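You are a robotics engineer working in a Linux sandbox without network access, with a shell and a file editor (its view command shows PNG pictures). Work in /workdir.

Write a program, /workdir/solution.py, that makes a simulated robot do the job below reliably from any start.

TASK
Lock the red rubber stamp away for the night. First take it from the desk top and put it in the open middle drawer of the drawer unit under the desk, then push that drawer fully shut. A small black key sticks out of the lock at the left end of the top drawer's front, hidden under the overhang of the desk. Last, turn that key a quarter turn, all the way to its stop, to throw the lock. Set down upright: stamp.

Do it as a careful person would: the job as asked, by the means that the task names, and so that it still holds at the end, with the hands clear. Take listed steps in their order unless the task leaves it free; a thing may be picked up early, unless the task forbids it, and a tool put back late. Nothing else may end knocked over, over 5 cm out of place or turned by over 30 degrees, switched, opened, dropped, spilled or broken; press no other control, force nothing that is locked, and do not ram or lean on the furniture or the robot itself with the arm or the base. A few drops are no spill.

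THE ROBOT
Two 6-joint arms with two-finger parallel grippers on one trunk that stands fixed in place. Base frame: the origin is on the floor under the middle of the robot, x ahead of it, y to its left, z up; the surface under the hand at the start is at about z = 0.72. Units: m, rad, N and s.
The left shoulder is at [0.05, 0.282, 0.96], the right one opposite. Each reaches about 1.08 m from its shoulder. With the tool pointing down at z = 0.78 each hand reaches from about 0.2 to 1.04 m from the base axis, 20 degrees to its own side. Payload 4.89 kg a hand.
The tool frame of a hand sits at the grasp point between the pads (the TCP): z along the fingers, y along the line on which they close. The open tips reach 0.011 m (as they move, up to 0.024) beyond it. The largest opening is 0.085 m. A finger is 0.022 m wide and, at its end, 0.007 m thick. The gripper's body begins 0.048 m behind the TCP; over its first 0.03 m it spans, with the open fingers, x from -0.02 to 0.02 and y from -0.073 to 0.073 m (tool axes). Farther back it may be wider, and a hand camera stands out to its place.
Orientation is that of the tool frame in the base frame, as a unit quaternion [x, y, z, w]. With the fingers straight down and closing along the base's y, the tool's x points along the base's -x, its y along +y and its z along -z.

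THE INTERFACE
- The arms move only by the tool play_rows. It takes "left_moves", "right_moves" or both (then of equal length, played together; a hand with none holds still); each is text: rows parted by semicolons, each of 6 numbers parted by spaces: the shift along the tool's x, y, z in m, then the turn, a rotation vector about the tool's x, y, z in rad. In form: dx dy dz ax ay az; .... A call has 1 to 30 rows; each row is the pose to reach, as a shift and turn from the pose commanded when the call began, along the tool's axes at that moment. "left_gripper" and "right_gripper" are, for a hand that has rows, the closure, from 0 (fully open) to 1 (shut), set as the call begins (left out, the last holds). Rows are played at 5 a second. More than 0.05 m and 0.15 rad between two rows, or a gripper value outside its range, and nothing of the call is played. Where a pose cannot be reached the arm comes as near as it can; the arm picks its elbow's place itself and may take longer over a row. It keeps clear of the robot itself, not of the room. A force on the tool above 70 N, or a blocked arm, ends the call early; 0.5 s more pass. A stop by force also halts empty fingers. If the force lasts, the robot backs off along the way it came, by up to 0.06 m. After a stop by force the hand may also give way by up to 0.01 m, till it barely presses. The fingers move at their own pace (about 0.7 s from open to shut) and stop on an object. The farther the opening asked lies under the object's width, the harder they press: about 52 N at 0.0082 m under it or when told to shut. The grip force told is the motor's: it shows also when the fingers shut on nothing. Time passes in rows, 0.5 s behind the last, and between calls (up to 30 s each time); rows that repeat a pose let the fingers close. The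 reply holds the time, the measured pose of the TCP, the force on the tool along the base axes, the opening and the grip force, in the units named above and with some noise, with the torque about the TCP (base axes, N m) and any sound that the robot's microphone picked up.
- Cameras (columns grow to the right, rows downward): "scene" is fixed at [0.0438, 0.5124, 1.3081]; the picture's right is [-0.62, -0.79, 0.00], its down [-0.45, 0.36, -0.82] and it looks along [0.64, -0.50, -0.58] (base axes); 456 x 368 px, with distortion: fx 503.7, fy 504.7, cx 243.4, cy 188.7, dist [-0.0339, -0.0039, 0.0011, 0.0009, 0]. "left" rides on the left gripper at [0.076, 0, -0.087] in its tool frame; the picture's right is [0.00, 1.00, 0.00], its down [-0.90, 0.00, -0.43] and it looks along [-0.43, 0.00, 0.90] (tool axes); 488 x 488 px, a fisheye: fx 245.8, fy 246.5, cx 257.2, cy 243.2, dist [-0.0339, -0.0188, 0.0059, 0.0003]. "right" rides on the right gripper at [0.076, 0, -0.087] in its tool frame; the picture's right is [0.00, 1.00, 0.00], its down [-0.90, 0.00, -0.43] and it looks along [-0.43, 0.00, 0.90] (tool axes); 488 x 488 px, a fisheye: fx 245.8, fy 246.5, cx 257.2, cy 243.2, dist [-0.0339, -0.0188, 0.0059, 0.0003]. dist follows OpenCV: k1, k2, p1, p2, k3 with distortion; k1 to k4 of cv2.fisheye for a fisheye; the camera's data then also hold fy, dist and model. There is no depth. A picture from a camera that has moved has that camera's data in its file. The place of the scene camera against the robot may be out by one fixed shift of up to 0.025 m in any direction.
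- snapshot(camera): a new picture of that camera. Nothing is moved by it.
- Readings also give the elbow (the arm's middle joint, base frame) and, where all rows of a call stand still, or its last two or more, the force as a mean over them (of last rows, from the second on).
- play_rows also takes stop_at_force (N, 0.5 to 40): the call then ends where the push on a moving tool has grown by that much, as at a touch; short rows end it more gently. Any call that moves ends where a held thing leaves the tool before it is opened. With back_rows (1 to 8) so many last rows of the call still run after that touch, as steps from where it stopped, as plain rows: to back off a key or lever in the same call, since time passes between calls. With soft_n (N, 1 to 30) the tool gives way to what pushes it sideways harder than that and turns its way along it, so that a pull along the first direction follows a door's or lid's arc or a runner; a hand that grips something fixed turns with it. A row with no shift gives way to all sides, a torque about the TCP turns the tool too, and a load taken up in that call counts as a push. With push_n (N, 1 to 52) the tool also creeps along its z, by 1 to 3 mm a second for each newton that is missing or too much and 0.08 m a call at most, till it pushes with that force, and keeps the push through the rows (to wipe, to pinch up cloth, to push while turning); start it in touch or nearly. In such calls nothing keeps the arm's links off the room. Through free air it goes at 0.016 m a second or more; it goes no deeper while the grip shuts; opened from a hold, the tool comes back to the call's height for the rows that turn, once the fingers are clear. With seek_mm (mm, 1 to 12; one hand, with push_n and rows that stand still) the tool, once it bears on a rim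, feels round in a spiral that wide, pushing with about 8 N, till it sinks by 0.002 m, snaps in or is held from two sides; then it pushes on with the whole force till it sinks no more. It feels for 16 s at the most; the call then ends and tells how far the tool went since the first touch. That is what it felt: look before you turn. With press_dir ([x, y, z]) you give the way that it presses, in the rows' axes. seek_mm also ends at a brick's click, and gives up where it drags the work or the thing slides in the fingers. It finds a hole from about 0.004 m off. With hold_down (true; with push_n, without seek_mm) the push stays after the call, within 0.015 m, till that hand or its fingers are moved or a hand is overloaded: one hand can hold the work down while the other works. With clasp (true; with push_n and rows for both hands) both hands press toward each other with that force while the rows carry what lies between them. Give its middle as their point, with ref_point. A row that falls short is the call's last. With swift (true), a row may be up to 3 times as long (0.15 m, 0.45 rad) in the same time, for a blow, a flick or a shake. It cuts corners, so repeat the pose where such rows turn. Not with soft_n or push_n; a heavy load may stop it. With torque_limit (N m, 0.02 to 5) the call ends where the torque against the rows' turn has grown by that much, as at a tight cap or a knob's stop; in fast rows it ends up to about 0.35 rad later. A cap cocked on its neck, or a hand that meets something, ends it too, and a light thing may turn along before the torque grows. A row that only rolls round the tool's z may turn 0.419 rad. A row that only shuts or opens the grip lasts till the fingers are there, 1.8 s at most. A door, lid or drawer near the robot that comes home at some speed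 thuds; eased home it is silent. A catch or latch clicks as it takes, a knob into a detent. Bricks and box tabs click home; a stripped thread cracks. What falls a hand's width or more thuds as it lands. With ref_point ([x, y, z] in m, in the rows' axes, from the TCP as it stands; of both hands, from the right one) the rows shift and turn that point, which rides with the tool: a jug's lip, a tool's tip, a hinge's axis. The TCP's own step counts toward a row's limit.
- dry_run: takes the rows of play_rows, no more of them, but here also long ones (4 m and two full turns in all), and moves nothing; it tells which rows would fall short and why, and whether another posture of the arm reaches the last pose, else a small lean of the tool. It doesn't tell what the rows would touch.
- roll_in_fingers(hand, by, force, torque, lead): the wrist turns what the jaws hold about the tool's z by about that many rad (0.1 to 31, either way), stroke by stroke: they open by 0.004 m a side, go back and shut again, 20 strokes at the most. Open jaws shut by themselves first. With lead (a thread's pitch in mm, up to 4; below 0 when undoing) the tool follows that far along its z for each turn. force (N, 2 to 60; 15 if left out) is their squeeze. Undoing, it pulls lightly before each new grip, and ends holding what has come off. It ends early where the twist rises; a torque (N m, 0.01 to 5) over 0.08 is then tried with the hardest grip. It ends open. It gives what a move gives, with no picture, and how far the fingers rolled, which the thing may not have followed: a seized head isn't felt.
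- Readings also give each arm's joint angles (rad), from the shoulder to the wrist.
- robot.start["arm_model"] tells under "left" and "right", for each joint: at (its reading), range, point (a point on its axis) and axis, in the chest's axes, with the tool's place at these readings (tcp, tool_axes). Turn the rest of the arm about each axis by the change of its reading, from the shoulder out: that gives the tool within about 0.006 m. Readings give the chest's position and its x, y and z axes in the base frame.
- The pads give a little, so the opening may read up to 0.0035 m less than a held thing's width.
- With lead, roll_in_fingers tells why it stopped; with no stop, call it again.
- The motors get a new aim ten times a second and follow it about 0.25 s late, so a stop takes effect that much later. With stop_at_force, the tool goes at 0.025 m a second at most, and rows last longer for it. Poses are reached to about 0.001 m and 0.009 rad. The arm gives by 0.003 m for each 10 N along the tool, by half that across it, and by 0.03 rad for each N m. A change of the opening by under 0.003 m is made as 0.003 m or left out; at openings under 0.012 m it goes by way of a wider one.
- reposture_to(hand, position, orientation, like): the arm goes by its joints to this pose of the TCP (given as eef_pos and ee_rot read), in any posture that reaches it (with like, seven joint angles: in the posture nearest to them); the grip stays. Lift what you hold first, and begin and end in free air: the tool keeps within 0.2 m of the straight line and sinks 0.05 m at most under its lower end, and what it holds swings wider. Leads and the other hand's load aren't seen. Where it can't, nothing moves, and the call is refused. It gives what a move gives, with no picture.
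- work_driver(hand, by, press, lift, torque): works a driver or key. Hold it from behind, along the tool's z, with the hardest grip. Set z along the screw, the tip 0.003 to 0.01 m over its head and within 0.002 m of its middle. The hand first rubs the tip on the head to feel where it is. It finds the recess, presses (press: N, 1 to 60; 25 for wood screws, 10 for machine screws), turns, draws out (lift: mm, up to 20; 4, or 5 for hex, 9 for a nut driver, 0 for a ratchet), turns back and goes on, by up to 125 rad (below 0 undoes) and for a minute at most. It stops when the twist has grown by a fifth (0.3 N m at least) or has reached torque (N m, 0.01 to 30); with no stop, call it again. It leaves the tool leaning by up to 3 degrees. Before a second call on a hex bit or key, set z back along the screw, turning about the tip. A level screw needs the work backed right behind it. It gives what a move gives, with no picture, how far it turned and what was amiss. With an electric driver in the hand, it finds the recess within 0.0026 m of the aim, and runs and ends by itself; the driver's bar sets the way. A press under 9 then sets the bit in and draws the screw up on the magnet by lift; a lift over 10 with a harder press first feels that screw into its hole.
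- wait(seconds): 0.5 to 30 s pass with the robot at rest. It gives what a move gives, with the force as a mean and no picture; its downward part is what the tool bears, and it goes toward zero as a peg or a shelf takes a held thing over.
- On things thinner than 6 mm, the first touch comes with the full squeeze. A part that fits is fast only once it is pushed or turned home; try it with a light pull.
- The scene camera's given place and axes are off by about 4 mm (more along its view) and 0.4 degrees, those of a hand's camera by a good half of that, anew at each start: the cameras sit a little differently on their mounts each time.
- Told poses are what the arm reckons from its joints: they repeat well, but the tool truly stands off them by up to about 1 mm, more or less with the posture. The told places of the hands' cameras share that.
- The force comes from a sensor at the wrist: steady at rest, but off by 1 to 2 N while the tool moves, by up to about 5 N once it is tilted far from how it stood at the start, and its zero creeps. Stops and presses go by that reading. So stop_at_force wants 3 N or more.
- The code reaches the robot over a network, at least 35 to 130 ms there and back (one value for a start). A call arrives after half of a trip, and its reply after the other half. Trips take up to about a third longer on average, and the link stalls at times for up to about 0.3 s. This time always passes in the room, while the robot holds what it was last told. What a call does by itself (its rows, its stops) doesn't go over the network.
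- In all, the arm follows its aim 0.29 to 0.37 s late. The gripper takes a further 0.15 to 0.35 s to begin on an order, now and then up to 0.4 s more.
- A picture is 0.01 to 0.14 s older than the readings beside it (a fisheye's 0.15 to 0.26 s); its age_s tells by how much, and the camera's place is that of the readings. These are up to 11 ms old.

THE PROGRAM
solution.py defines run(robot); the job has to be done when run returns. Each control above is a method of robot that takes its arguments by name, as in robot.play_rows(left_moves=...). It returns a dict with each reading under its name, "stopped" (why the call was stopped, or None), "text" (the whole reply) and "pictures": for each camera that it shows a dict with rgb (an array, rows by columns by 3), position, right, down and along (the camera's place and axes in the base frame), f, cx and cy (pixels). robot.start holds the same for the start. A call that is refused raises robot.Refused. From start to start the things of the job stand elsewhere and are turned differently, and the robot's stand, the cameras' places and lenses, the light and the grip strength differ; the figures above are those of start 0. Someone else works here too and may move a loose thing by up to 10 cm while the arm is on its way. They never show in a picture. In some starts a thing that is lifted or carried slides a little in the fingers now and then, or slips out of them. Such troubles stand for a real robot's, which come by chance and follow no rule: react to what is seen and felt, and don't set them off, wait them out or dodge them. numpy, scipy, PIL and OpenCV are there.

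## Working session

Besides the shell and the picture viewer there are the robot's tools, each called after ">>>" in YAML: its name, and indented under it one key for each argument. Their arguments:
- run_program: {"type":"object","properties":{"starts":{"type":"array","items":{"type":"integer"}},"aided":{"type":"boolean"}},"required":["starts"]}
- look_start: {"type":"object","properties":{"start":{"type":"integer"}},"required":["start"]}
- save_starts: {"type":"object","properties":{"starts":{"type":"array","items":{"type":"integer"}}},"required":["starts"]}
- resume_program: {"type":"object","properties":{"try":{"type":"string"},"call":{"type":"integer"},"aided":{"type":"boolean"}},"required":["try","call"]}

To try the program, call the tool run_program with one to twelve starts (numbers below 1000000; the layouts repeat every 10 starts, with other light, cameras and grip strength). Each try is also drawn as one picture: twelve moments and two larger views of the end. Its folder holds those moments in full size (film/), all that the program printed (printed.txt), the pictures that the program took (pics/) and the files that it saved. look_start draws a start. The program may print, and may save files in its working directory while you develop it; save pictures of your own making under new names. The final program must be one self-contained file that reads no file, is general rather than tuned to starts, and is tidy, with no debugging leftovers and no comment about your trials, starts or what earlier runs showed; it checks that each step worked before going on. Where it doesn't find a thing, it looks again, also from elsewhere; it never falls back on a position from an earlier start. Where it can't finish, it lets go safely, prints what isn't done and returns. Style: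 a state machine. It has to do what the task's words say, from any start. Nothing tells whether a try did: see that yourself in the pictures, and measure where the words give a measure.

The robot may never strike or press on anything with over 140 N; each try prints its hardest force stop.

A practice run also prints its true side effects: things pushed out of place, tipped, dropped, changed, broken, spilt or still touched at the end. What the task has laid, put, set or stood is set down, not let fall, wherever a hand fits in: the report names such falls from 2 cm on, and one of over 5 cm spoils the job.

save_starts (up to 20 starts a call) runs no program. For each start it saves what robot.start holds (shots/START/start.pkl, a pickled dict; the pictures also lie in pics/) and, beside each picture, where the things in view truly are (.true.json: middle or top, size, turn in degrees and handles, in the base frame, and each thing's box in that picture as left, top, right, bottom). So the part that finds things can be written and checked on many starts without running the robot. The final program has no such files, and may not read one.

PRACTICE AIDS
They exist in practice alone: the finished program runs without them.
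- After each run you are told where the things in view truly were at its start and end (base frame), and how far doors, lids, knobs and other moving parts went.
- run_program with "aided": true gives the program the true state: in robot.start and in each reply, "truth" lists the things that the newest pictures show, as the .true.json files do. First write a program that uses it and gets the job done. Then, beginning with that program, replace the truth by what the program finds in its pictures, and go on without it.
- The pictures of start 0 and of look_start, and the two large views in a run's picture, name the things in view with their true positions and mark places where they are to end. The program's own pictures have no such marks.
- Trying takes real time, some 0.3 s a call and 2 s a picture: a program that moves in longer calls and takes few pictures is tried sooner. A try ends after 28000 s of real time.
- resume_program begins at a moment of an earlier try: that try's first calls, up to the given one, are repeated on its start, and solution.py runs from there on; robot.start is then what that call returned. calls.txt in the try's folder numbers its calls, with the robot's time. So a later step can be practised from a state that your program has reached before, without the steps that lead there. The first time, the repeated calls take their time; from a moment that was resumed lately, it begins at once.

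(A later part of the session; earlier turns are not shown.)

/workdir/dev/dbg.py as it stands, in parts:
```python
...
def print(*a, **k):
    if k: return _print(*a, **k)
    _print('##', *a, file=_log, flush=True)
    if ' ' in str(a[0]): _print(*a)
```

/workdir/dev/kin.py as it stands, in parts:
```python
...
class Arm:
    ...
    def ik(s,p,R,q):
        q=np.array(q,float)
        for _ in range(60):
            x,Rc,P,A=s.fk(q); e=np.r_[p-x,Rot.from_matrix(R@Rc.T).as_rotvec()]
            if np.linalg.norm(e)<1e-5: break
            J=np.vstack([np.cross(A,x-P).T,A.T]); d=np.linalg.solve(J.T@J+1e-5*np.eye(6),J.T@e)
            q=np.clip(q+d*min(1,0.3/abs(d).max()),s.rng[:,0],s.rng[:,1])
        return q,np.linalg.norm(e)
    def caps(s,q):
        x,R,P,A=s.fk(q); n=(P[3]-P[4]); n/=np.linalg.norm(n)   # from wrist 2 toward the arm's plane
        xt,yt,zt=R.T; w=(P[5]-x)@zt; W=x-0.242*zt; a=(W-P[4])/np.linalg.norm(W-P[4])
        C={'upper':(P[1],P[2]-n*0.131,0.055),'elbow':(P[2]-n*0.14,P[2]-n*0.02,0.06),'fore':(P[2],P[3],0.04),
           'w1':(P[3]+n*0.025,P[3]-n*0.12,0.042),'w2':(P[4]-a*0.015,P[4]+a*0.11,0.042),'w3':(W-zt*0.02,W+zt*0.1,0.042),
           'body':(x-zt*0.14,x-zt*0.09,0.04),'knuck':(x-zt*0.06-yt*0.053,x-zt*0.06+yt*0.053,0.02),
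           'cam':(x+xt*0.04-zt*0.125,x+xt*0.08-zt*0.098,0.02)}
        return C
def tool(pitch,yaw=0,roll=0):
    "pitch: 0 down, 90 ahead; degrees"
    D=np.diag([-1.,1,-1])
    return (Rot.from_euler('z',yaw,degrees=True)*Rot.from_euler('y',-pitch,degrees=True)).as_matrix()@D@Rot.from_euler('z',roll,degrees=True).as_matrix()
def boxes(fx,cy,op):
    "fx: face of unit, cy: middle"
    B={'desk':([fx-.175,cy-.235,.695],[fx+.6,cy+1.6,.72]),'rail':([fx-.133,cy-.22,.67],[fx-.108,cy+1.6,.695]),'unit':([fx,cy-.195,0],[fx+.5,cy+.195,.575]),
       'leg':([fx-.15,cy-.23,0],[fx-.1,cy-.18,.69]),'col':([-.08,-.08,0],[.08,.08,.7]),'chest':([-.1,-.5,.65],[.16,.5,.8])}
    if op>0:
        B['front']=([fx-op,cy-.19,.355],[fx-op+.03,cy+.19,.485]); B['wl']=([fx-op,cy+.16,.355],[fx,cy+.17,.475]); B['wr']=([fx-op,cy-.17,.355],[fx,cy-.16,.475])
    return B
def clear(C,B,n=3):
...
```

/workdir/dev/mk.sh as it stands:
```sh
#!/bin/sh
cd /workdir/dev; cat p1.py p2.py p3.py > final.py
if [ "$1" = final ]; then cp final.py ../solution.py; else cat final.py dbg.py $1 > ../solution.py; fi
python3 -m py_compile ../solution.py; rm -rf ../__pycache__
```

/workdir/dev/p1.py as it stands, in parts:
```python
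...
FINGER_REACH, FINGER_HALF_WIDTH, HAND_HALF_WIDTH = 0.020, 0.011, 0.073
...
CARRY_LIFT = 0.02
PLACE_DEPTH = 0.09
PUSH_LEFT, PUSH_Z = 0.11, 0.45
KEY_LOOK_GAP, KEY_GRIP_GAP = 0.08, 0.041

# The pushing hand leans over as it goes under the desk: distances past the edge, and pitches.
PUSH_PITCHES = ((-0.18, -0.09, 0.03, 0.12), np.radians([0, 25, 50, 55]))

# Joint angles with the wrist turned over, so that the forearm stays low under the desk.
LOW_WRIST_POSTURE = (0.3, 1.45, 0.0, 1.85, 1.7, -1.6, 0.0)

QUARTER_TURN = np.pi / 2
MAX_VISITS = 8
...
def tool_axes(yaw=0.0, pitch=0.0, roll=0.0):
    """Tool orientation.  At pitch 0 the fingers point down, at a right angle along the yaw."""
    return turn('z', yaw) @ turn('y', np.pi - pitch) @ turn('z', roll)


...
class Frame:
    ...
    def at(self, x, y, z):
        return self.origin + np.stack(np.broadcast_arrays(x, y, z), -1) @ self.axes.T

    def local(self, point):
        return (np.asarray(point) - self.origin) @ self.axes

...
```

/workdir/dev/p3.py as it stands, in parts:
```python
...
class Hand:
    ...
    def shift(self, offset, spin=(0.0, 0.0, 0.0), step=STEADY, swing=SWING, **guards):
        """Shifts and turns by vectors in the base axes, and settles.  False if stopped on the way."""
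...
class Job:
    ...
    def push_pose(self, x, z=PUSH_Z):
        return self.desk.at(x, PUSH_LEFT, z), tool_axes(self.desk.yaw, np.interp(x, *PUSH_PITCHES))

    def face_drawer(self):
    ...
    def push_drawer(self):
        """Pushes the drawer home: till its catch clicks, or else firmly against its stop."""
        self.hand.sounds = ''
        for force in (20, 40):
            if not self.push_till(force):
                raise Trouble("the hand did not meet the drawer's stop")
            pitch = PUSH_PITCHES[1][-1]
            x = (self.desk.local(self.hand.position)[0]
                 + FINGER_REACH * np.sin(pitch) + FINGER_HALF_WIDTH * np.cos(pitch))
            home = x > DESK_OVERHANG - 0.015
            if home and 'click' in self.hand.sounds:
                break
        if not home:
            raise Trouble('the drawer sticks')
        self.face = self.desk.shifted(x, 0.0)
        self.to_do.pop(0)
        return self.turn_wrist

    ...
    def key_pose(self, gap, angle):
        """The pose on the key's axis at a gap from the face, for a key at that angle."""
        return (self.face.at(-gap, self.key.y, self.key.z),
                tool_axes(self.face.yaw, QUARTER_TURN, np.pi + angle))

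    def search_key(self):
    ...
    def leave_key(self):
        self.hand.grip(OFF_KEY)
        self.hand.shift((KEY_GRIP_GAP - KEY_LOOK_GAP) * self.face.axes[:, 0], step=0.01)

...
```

```bash
cd /workdir; sed 's/(\[[^)]*), //' runs/010_start8/log.txt | cut -c1-190
```

```text
 104.2 l [ 0.6284 -0.0385  0.5181] [-126.9    0.   127.2] F [-3.5  3.8  4.2] T [-0.03  0.67 -0.6 ] w 0.03 0.0   [-0.0, 0.0]
 105.4 l [ 0.648  -0.0367  0.5166] [ 127.4    0.  -127. ] F [-4.2  3.9  3.8] T [-0.04  0.62 -0.58] w 0.03 0.0   [-0.0, 0.0]
 107.0 l [ 0.6497 -0.0372  0.5168] [ 127.4    0.2 -127. ] F [-3.7  3.9  4.2] T [-0.03  0.68 -0.58] w 0.03 0.2   [-0.0, 0.0]
 108.6 l [ 0.6512 -0.0369  0.5169] [ 127.4    0.2 -127. ] F [-3.5  3.4  4.2] T [ 0.    0.67 -0.49] w 0.03 0.2   [-0.0, 0.0]
 110.2 l [ 0.6536 -0.0369  0.517 ] [ 127.4    0.2 -127. ] F [-3.8  3.6  4.1] T [-0.02  0.65 -0.51] w 0.03 0.0   [-0.0, 0.0]
 111.9 l [ 0.6558 -0.0366  0.517 ] [ 127.4    0.2 -127. ] F [-3.9  3.2  4.1] T [-0.01  0.65 -0.48] w 0.03 0.0   [-0.0, 0.0]
 113.5 l [ 0.6561 -0.0374  0.5167] [ 127.3    0.2 -126.9] F [-4.1  3.4  4.3] T [-0.01  0.69 -0.51] w 0.03 0.1   [-0.0, 0.0]
 115.1 l [ 0.6564 -0.038   0.516 ] [ 127.2    0.2 -126.9] F [-3.8  3.5  4.3] T [-0.02  0.69 -0.51] w 0.03 0.1   [-0.0, 0.0]
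 116.7 l [ 0.6566 -0.0385  0.5152] [ 127.     0.4 -127. ] F [-3.9  3.   4.4] T [-0.01  0.7  -0.44] w 0.03 0.2   [-0.0, 0.0]
 118.4 l [ 0.6573 -0.0389  0.5133] [ 126.9    0.2 -126.9] F [-3.7  3.6  4.2] T [-0.01  0.67 -0.54] w 0.03 0.1  : the arm was blocked (forearm on something out [-0.0, 0.0]
 119.6 l [ 0.631  -0.0368  0.5122] [-133.3    0.   120.7] F [-3.1  3.8  4.9] T [ 0.04  0.81 -0.57] w 0.03 0.0   [-0.0, 0.0]
## 6 0.047 1.0
 122.0 l [ 0.6609 -0.037   0.5146] [ 133.9   -0.2 -120.2] F [-4.2  4.5  4.2] T [ 0.07  0.74 -0.66] w 0.03 0.0   [-0.0, 0.0]
 124.2 l [ 0.6609 -0.0369  0.5147] [ 133.9   -0.2 -120.3] F [-6.2  6.1  5.9] T [ 0.17 -0.05 -0.65] w 0.006 45.9   [-0.0, 0.1]
 125.5 l [ 0.6609 -0.0369  0.5147] [ 133.9   -0.2 -120.3] F [-5.3  5.5  6.5] T [ 0.09  0.77 -0.63] w 0.006 44.8   [-0.0, 0.1]
 128.9 l [ 0.6609 -0.0366  0.5147] [ 117.7  -29.3 -105. ] F [-3.8  6.   4.3] T [-0.01  0.5  -1.05] w 0.006 45.4   [-0.0, 28.7]
 131.9 l [ 0.6609 -0.0362  0.5148] [ 99.2 -52.5 -87.3] F [-3.5  6.   4.2] T [-0.11  0.62 -1.19] w 0.0064 46.2   [-0.0, 57.0]
 134.7 l [ 0.661  -0.0363  0.5151] [ 80.6 -68.  -72. ] F [-2.   5.6  3.9] T [-0.08  0.92 -0.8 ] w 0.0064 45.7   [-0.0, 81.2]
 138.1 l [ 0.661  -0.0364  0.5152] [ 73.3 -73.  -66. ] F [-3.8  4.5  5.1] T [-0.09  0.82 -0.77] w 0.0068 45.7  ): the torque grew by the amount asked; the com [-0.0, 90.0]
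roll 90.31077875754461
 142.5 l [ 0.6609 -0.0366  0.5155] [101.4 -48.1 -93.6] F [-3.3  1.8  5. ] T [ 0.13  1.36 -0.27] w 0.0064 45.9   [-0.0, 50.8]
 146.3 l [ 0.6608 -0.0365  0.5153] [ 127.1  -10.9 -116.5] F [-3.8  3.3  5.7] T [ 0.16  1.42 -0.57] w 0.006 45.1   [-0.0, 10.3]
 150.0 l [ 0.6609 -0.0365  0.5151] [ 133.1    0.5 -120.9] F [-3.   4.3  3.9] T [-0.07  0.15 -0.64] w 0.006 45.6  ): the torque grew by the amount asked; the com [-0.0, 0.0]
 152.0 l [ 0.6608 -0.0365  0.5151] [ 133.     0.4 -121. ] F [-4.   4.6  4.3] T [ 0.05  0.74 -0.67] w 0.03 0.1   [-0.0, 0.0]
 153.4 l [ 0.6311 -0.0366  0.5123] [ 133.     0.5 -121. ] F [-3.7  4.8  4.1] T [ 0.08  0.71 -0.71] w 0.03 0.1   [-0.0, 0.0]
 154.7 l [ 0.6309 -0.0369  0.5085] [ 137.9   -0.2 -115.7] F [-4.   4.9  3.6] T [ 0.12  0.69 -0.7 ] w 0.03 0.0   [-0.0, 0.0]
## 10 0.047 0.92
 157.1 l [ 0.6612 -0.037   0.5137] [ 137.8   -0.2 -115.8] F [-4.3  4.5  4.3] T [ 0.09  0.8  -0.69] w 0.03 0.1   [-0.0, 0.0]
 159.3 l [ 0.661  -0.0367  0.5136] [ 137.7    0.4 -115.6] F [-5.7  6.8  5.4] T [ 0.2   0.02 -0.62] w 0.006 45.3   [-0.0, 0.0]
 160.5 l [ 0.661  -0.0367  0.5136] [ 137.7    0.4 -115.6] F [-3.2  4.6  4.3] T [-0.01  1.49 -0.65] w 0.006 45.7   [-0.0, 0.0]
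 162.8 l [ 0.661  -0.0367  0.5136] [ 137.7    0.4 -115.6] F [-4.1  4.7  4.2] T [ 0.07  0.75 -0.7 ] w 0.0068 0.0   [-0.0, 0.0]
 166.4 l [ 0.661  -0.0366  0.5136] [ 121.8  -29.6 -101.8] F [-4.4  5.2  7.2] T [ 0.16  1.3  -0.73] w 0.0064 46.1   [-0.0, 28.0]
 169.4 l [ 0.6613 -0.0364  0.5137] [102.3 -54.1 -84.9] F [-3.2  6.8  4.5] T [-0.01  0.65 -1.25] w 0.0068 46.1   [-0.0, 57.0]
 172.3 l [ 0.6613 -0.0362  0.5137] [ 84.  -70.4 -69.7] F [-1.7  7.1  4.8] T [-0.04  0.92 -1.11] w 0.0072 45.8   [-0.0, 81.0]
 175.6 l [ 0.6612 -0.0363  0.5139] [ 76.3 -75.5 -63.8] F [-2.9  3.8  4. ] T [ 0.    1.   -0.32] w 0.0072 46.0  ): the torque grew by the amount asked; the com [-0.0, 90.0]
roll 90.30259618087035
 180.2 l [ 0.6608 -0.0368  0.5142] [105.7 -48.8 -90.3] F [-6.3  2.3  5.3] T [ 0.23  1.28 -0.46] w 0.0068 45.5   [0.0, 50.4]
 184.2 l [ 0.6608 -0.0366  0.5139] [ 131.1  -10.2 -111.7] F [-7.1  2.   7.1] T [ 0.2   1.29 -0.53] w 0.006 45.5   [0.0, 10.2]
 187.9 l [ 0.6609 -0.0368  0.5138] [ 136.9    1.1 -116.1] F [-4.2  2.9  4. ] T [ 0.2   0.79 -0.57] w 0.006 45.7  ): the torque grew by the amount asked; the com [0.0, -0.0]
 190.1 l [ 0.6608 -0.0368  0.5138] [ 136.9    0.9 -116.1] F [-4.   4.1  3.8] T [ 0.09  0.69 -0.63] w 0.03 0.1   [0.0, -0.0]
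 191.6 l [ 0.631  -0.0363  0.5087] [ 136.9    0.9 -116.1] F [-3.9  4.8  4.2] T [ 0.1   0.73 -0.71] w 0.03 0.1   [0.0, -0.0]
```

```bash
cd /workdir/dev; cat > t8.py <<'E'
from kin import *
np.set_printoptions(precision=2,suppress=True,linewidth=200)
def cl(q,fx,cy,keys=('desk','rail'),op=0):
    B=boxes(fx,cy,op); c=clear(L.caps(q),{k:B[k] for k in keys},1)[0]; return f'{c[0]*1e3:.0f}{c[1][:2]}'
for fx,cy in ((.658,-.2),(.658,-.1),(.708,-.25),(.708,-.2),(.708,-.1),(.708,0),(.758,-.15),(.758,-.1),(.808,-.1),(.808,-.15),(.858,-.1)):
    o=f'{fx} {cy}: key '
    for al in (0,4,8,12,16):
        R=tool(90+al,0,180); q,e=L.ik(np.array([fx-.028,cy+.163,.517])-.018*R[:,2],R,[0.45,1.5,1.4,1.3,-2.0,0]); o+=cl(q,fx,cy)+('!' if e>1e-3 else '')+' '
    o+='| push '
    for p,z in ((55,.45),(65,.45),(72,.45),(60,.42)):
        q,e=L.ik(np.array([fx-.0225,cy+.11,z]),tool(p),[.46,1.8,.9,3.6,1.94,.3]); o+=cl(q,fx,cy)+('!' if e>1e-3 else '')+f'({q[1]:.2f}) '
    o+='| place '
    for z in (.6,.5,.42):
        q,e=L.ik(np.array([fx-.25,cy+.08,z]),tool(0),[.52,1.4,1.4,2.8,1.57,.5]); o+=cl(q,fx,cy)+' '
    print(o)
E
python3 t8.py
```

```text
0.658 -0.2: key 5fo 14fo 21fo 26fo 31fo | push 20fo(1.75) 45fo(1.88) 53fo!(1.95) 45fo(1.89) | place 35bo 2w1 8w1 
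0.658 -0.1: key 10fo 16fo 20fo 23fo 25fo | push 11fo(1.71) 27fo(1.83) 39fo(1.92) 26fo(1.84) | place 35bo 23w1 27w1 
0.708 -0.25: key 14fo 25fo 35fo 44fo 52fo | push 50fo(1.85) 64fo!(1.95) 50w3!(1.95) 58fo!(1.95) | place 35bo 2w1 8w1 
0.708 -0.2: key 15fo 25fo 34fo 41fo 48fo | push 42fo(1.79) 73fo(1.93) 58fo!(1.95) 74fo(1.95) | place 35bo 10w1 16w1 
0.708 -0.1: key 22fo 29fo 35fo 39fo 43fo | push 33fo(1.73) 53fo(1.85) 69fo(1.95) 53fo(1.87) | place 35bo 28w2 33w2 
0.708 0: key 34fo 38fo 40fo 42fo 42fo | push 29fo(1.71) 41fo(1.82) 50fo(1.91) 41fo(1.84) | place 35bo 28w2 32w2 
0.758 -0.15: key 29fo 39fo 48fo 55fo 62fo | push 59fo(1.80) 90fo(1.93) 63w3!(1.95) 92fo(1.95) | place 35bo 28w1 32w1 
0.758 -0.1: key 33fo 42fo 49fo 56fo 62fo | push 55fo(1.76) 80fo(1.89) 85fo!(1.95) 82fo(1.91) | place 35bo 28w2 32w2 
0.808 -0.1: key 43fo 54fo 64fo 72fo 80fo | push 64w2(1.81) 106w2(1.95) 53w3!(1.95) 100w2!(1.95) | place 35bo 28w2 32w2 
0.808 -0.15: key 39fo 50fo 61fo 71fo 80fo | push 64w2(1.86) 60w2!(1.95) -31w3!(1.95) 51w2!(1.95) | place 35bo 28w2 32w2 
0.858 -0.1: key 52fo 63ca 72ca 82ca 92ca | push 64w2(1.89) 39w2!(1.95) 52w3!(1.95) 29w2!(1.95) | place 35bo 28w2 32w2 
```

```bash
cd /workdir/dev; python3 - <<'E'
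def rep(a,b):
    global s
    assert s.count(a)==1,a
    s=s.replace(a,b)
s=open('p1.py').read()
rep("PLACE_DEPTH = 0.09","PLACE_DEPTH = 0.085")
rep("KEY_LOOK_GAP, KEY_GRIP_GAP = 0.08, 0.041","KEY_LOOK_GAP, KEY_GRIP_GAP = 0.08, 0.046")
rep('''PUSH_PITCHES = ((-0.18, -0.09, 0.03, 0.12), np.radians([0, 25, 50, 55]))
''','''PUSH_PITCHES = ((-0.18, -0.09, 0.03, 0.12), np.radians([0, 25, 50, 55]))

# Before a near desk the forearm comes close to its edge, so the wrist is held lower.
# By the distance of that edge: a factor on the pushing pitch, and the hand's upward tilt at the key.
DESK_DISTANCES, PUSH_PITCH_FACTORS, KEY_TILTS = (0.53, 0.63), (1.12, 1.0), np.radians([10, 4])
''')
open('p1.py','w').write(s)
s=open('p3.py').read()
rep('''        return self.desk.at(x, PUSH_LEFT, z), tool_axes(self.desk.yaw, np.interp(x, *PUSH_PITCHES))
''','''        factor = np.interp(self.desk.origin[0], DESK_DISTANCES, PUSH_PITCH_FACTORS)
        return self.desk.at(x, PUSH_LEFT, z), tool_axes(self.desk.yaw, factor * np.interp(x, *PUSH_PITCHES))
''')
rep('''            pitch = PUSH_PITCHES[1][-1]
            x = (self.desk.local(self.hand.position)[0]
                 + FINGER_REACH * np.sin(pitch) + FINGER_HALF_WIDTH * np.cos(pitch))
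''','''            fingertip = self.hand.position + self.hand.axes @ (-FINGER_HALF_WIDTH, 0.0, FINGER_REACH)
            x = self.desk.local(fingertip)[0]
''')
rep('''        """The pose on the key's axis at a gap from the face, for a key at that angle."""
        return (self.face.at(-gap, self.key.y, self.key.z),
                tool_axes(self.face.yaw, QUARTER_TURN, np.pi + angle))
''','''        """The pose for a key at that angle, pointing at its bow from about that gap to the face."""
        tilt = np.interp(self.desk.origin[0], DESK_DISTANCES, KEY_TILTS)
        axes = tool_axes(self.face.yaw, QUARTER_TURN + tilt, np.pi + angle)
        bow = self.face.at(-KEY_PINCH_GAP, self.key.y, self.key.z)
        return bow - (gap - KEY_PINCH_GAP) * axes[:, 2], axes
''')
rep("self.hand.shift((KEY_GRIP_GAP - KEY_LOOK_GAP) * self.face.axes[:, 0], step=0.01)","self.hand.shift((KEY_GRIP_GAP - KEY_LOOK_GAP) * self.hand.axes[:, 2], step=0.01)")
open('p3.py','w').write(s)
s=open('p1.py').read()
rep("KEY_LOOK_GAP, KEY_GRIP_GAP = 0.08, 0.046","KEY_LOOK_GAP, KEY_GRIP_GAP, KEY_PINCH_GAP = 0.085, 0.045, 0.028")
open('p1.py','w').write(s)
E
./mk.sh; cat > rep.py <<'E'
import sys,glob,re
for d in sorted(glob.glob(f'/workdir/runs/{sys.argv[1]}_start*'),key=lambda d:int(d.split('start')[-1])):
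    t=open(d+'/log.txt').read(); st=re.findall(r'^## (.*)$',t,re.M)
    short={'make_room':'','survey':'','search_stamp':'S','hover':'h','reach_down':'r','pick_up':'p','start_over':'O','carry':'c','set_down':'d','check_stamp':'k','face_drawer':'','push_drawer':'P','turn_wrist':'w','search_key':'s','aim_at_key':'a','grip_key':'g','turn_key':'t','check_key':'K','withdraw':'','The stamp is locked away.':' OK'}
    keys=[[float(v) for v in m.split()] for m in re.findall(r'find_key \[(.*)\]',t)]
    fits=[float(m) for m in re.findall(r'find_stamp .*, ([0-9.]+)\)',t)]
    print(d.split('start')[-1],''.join(short.get(s,' <'+s+'> ') for s in st),'ov',[round(float(v),2) for v in re.findall(r'overlap ([0-9.e-]+)',t)],
      'minfit',min(fits,default=0),round(min((k[3] for k in keys),default=0),2),'None' if 'None\n' in t else '','endkey',round(keys[-1][2]*57.3) if keys else '','BLOCKED' if 'blocked' in t else '',re.findall(r'click|thud',t))
E
python3 rep.py 009
```

```text
3 ShrpcdkPwsagtK OK ov [0.97, 0.71] minfit 0.61 0.56  endkey 78  ['click']
5 ShrpcdkPwsagtK OK ov [0.95, 0.96] minfit 0.74 0.59  endkey 100  ['click']
6 ShrpcdkPwsagtK OK ov [0.95, 0.96] minfit 0.7 0.58  endkey 85  ['click']
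7 ShrpcdkPwsagtK OK ov [0.96, 0.97] minfit 0.77 0.62  endkey 81  ['click']
8 ShrpcdkPwsagsagsagsagsagsagsagsag <Giving up: the step search_key keeps failing.  Not done: turn the key.>  ov [0.97, 0.97] minfit 0.76 0.55  endkey 3 BLOCKED ['click']
9 ShrhrpcdkPwsagtK OK ov [0.96, 0.96] minfit 0.69 0.59 None endkey 83  ['click']
```

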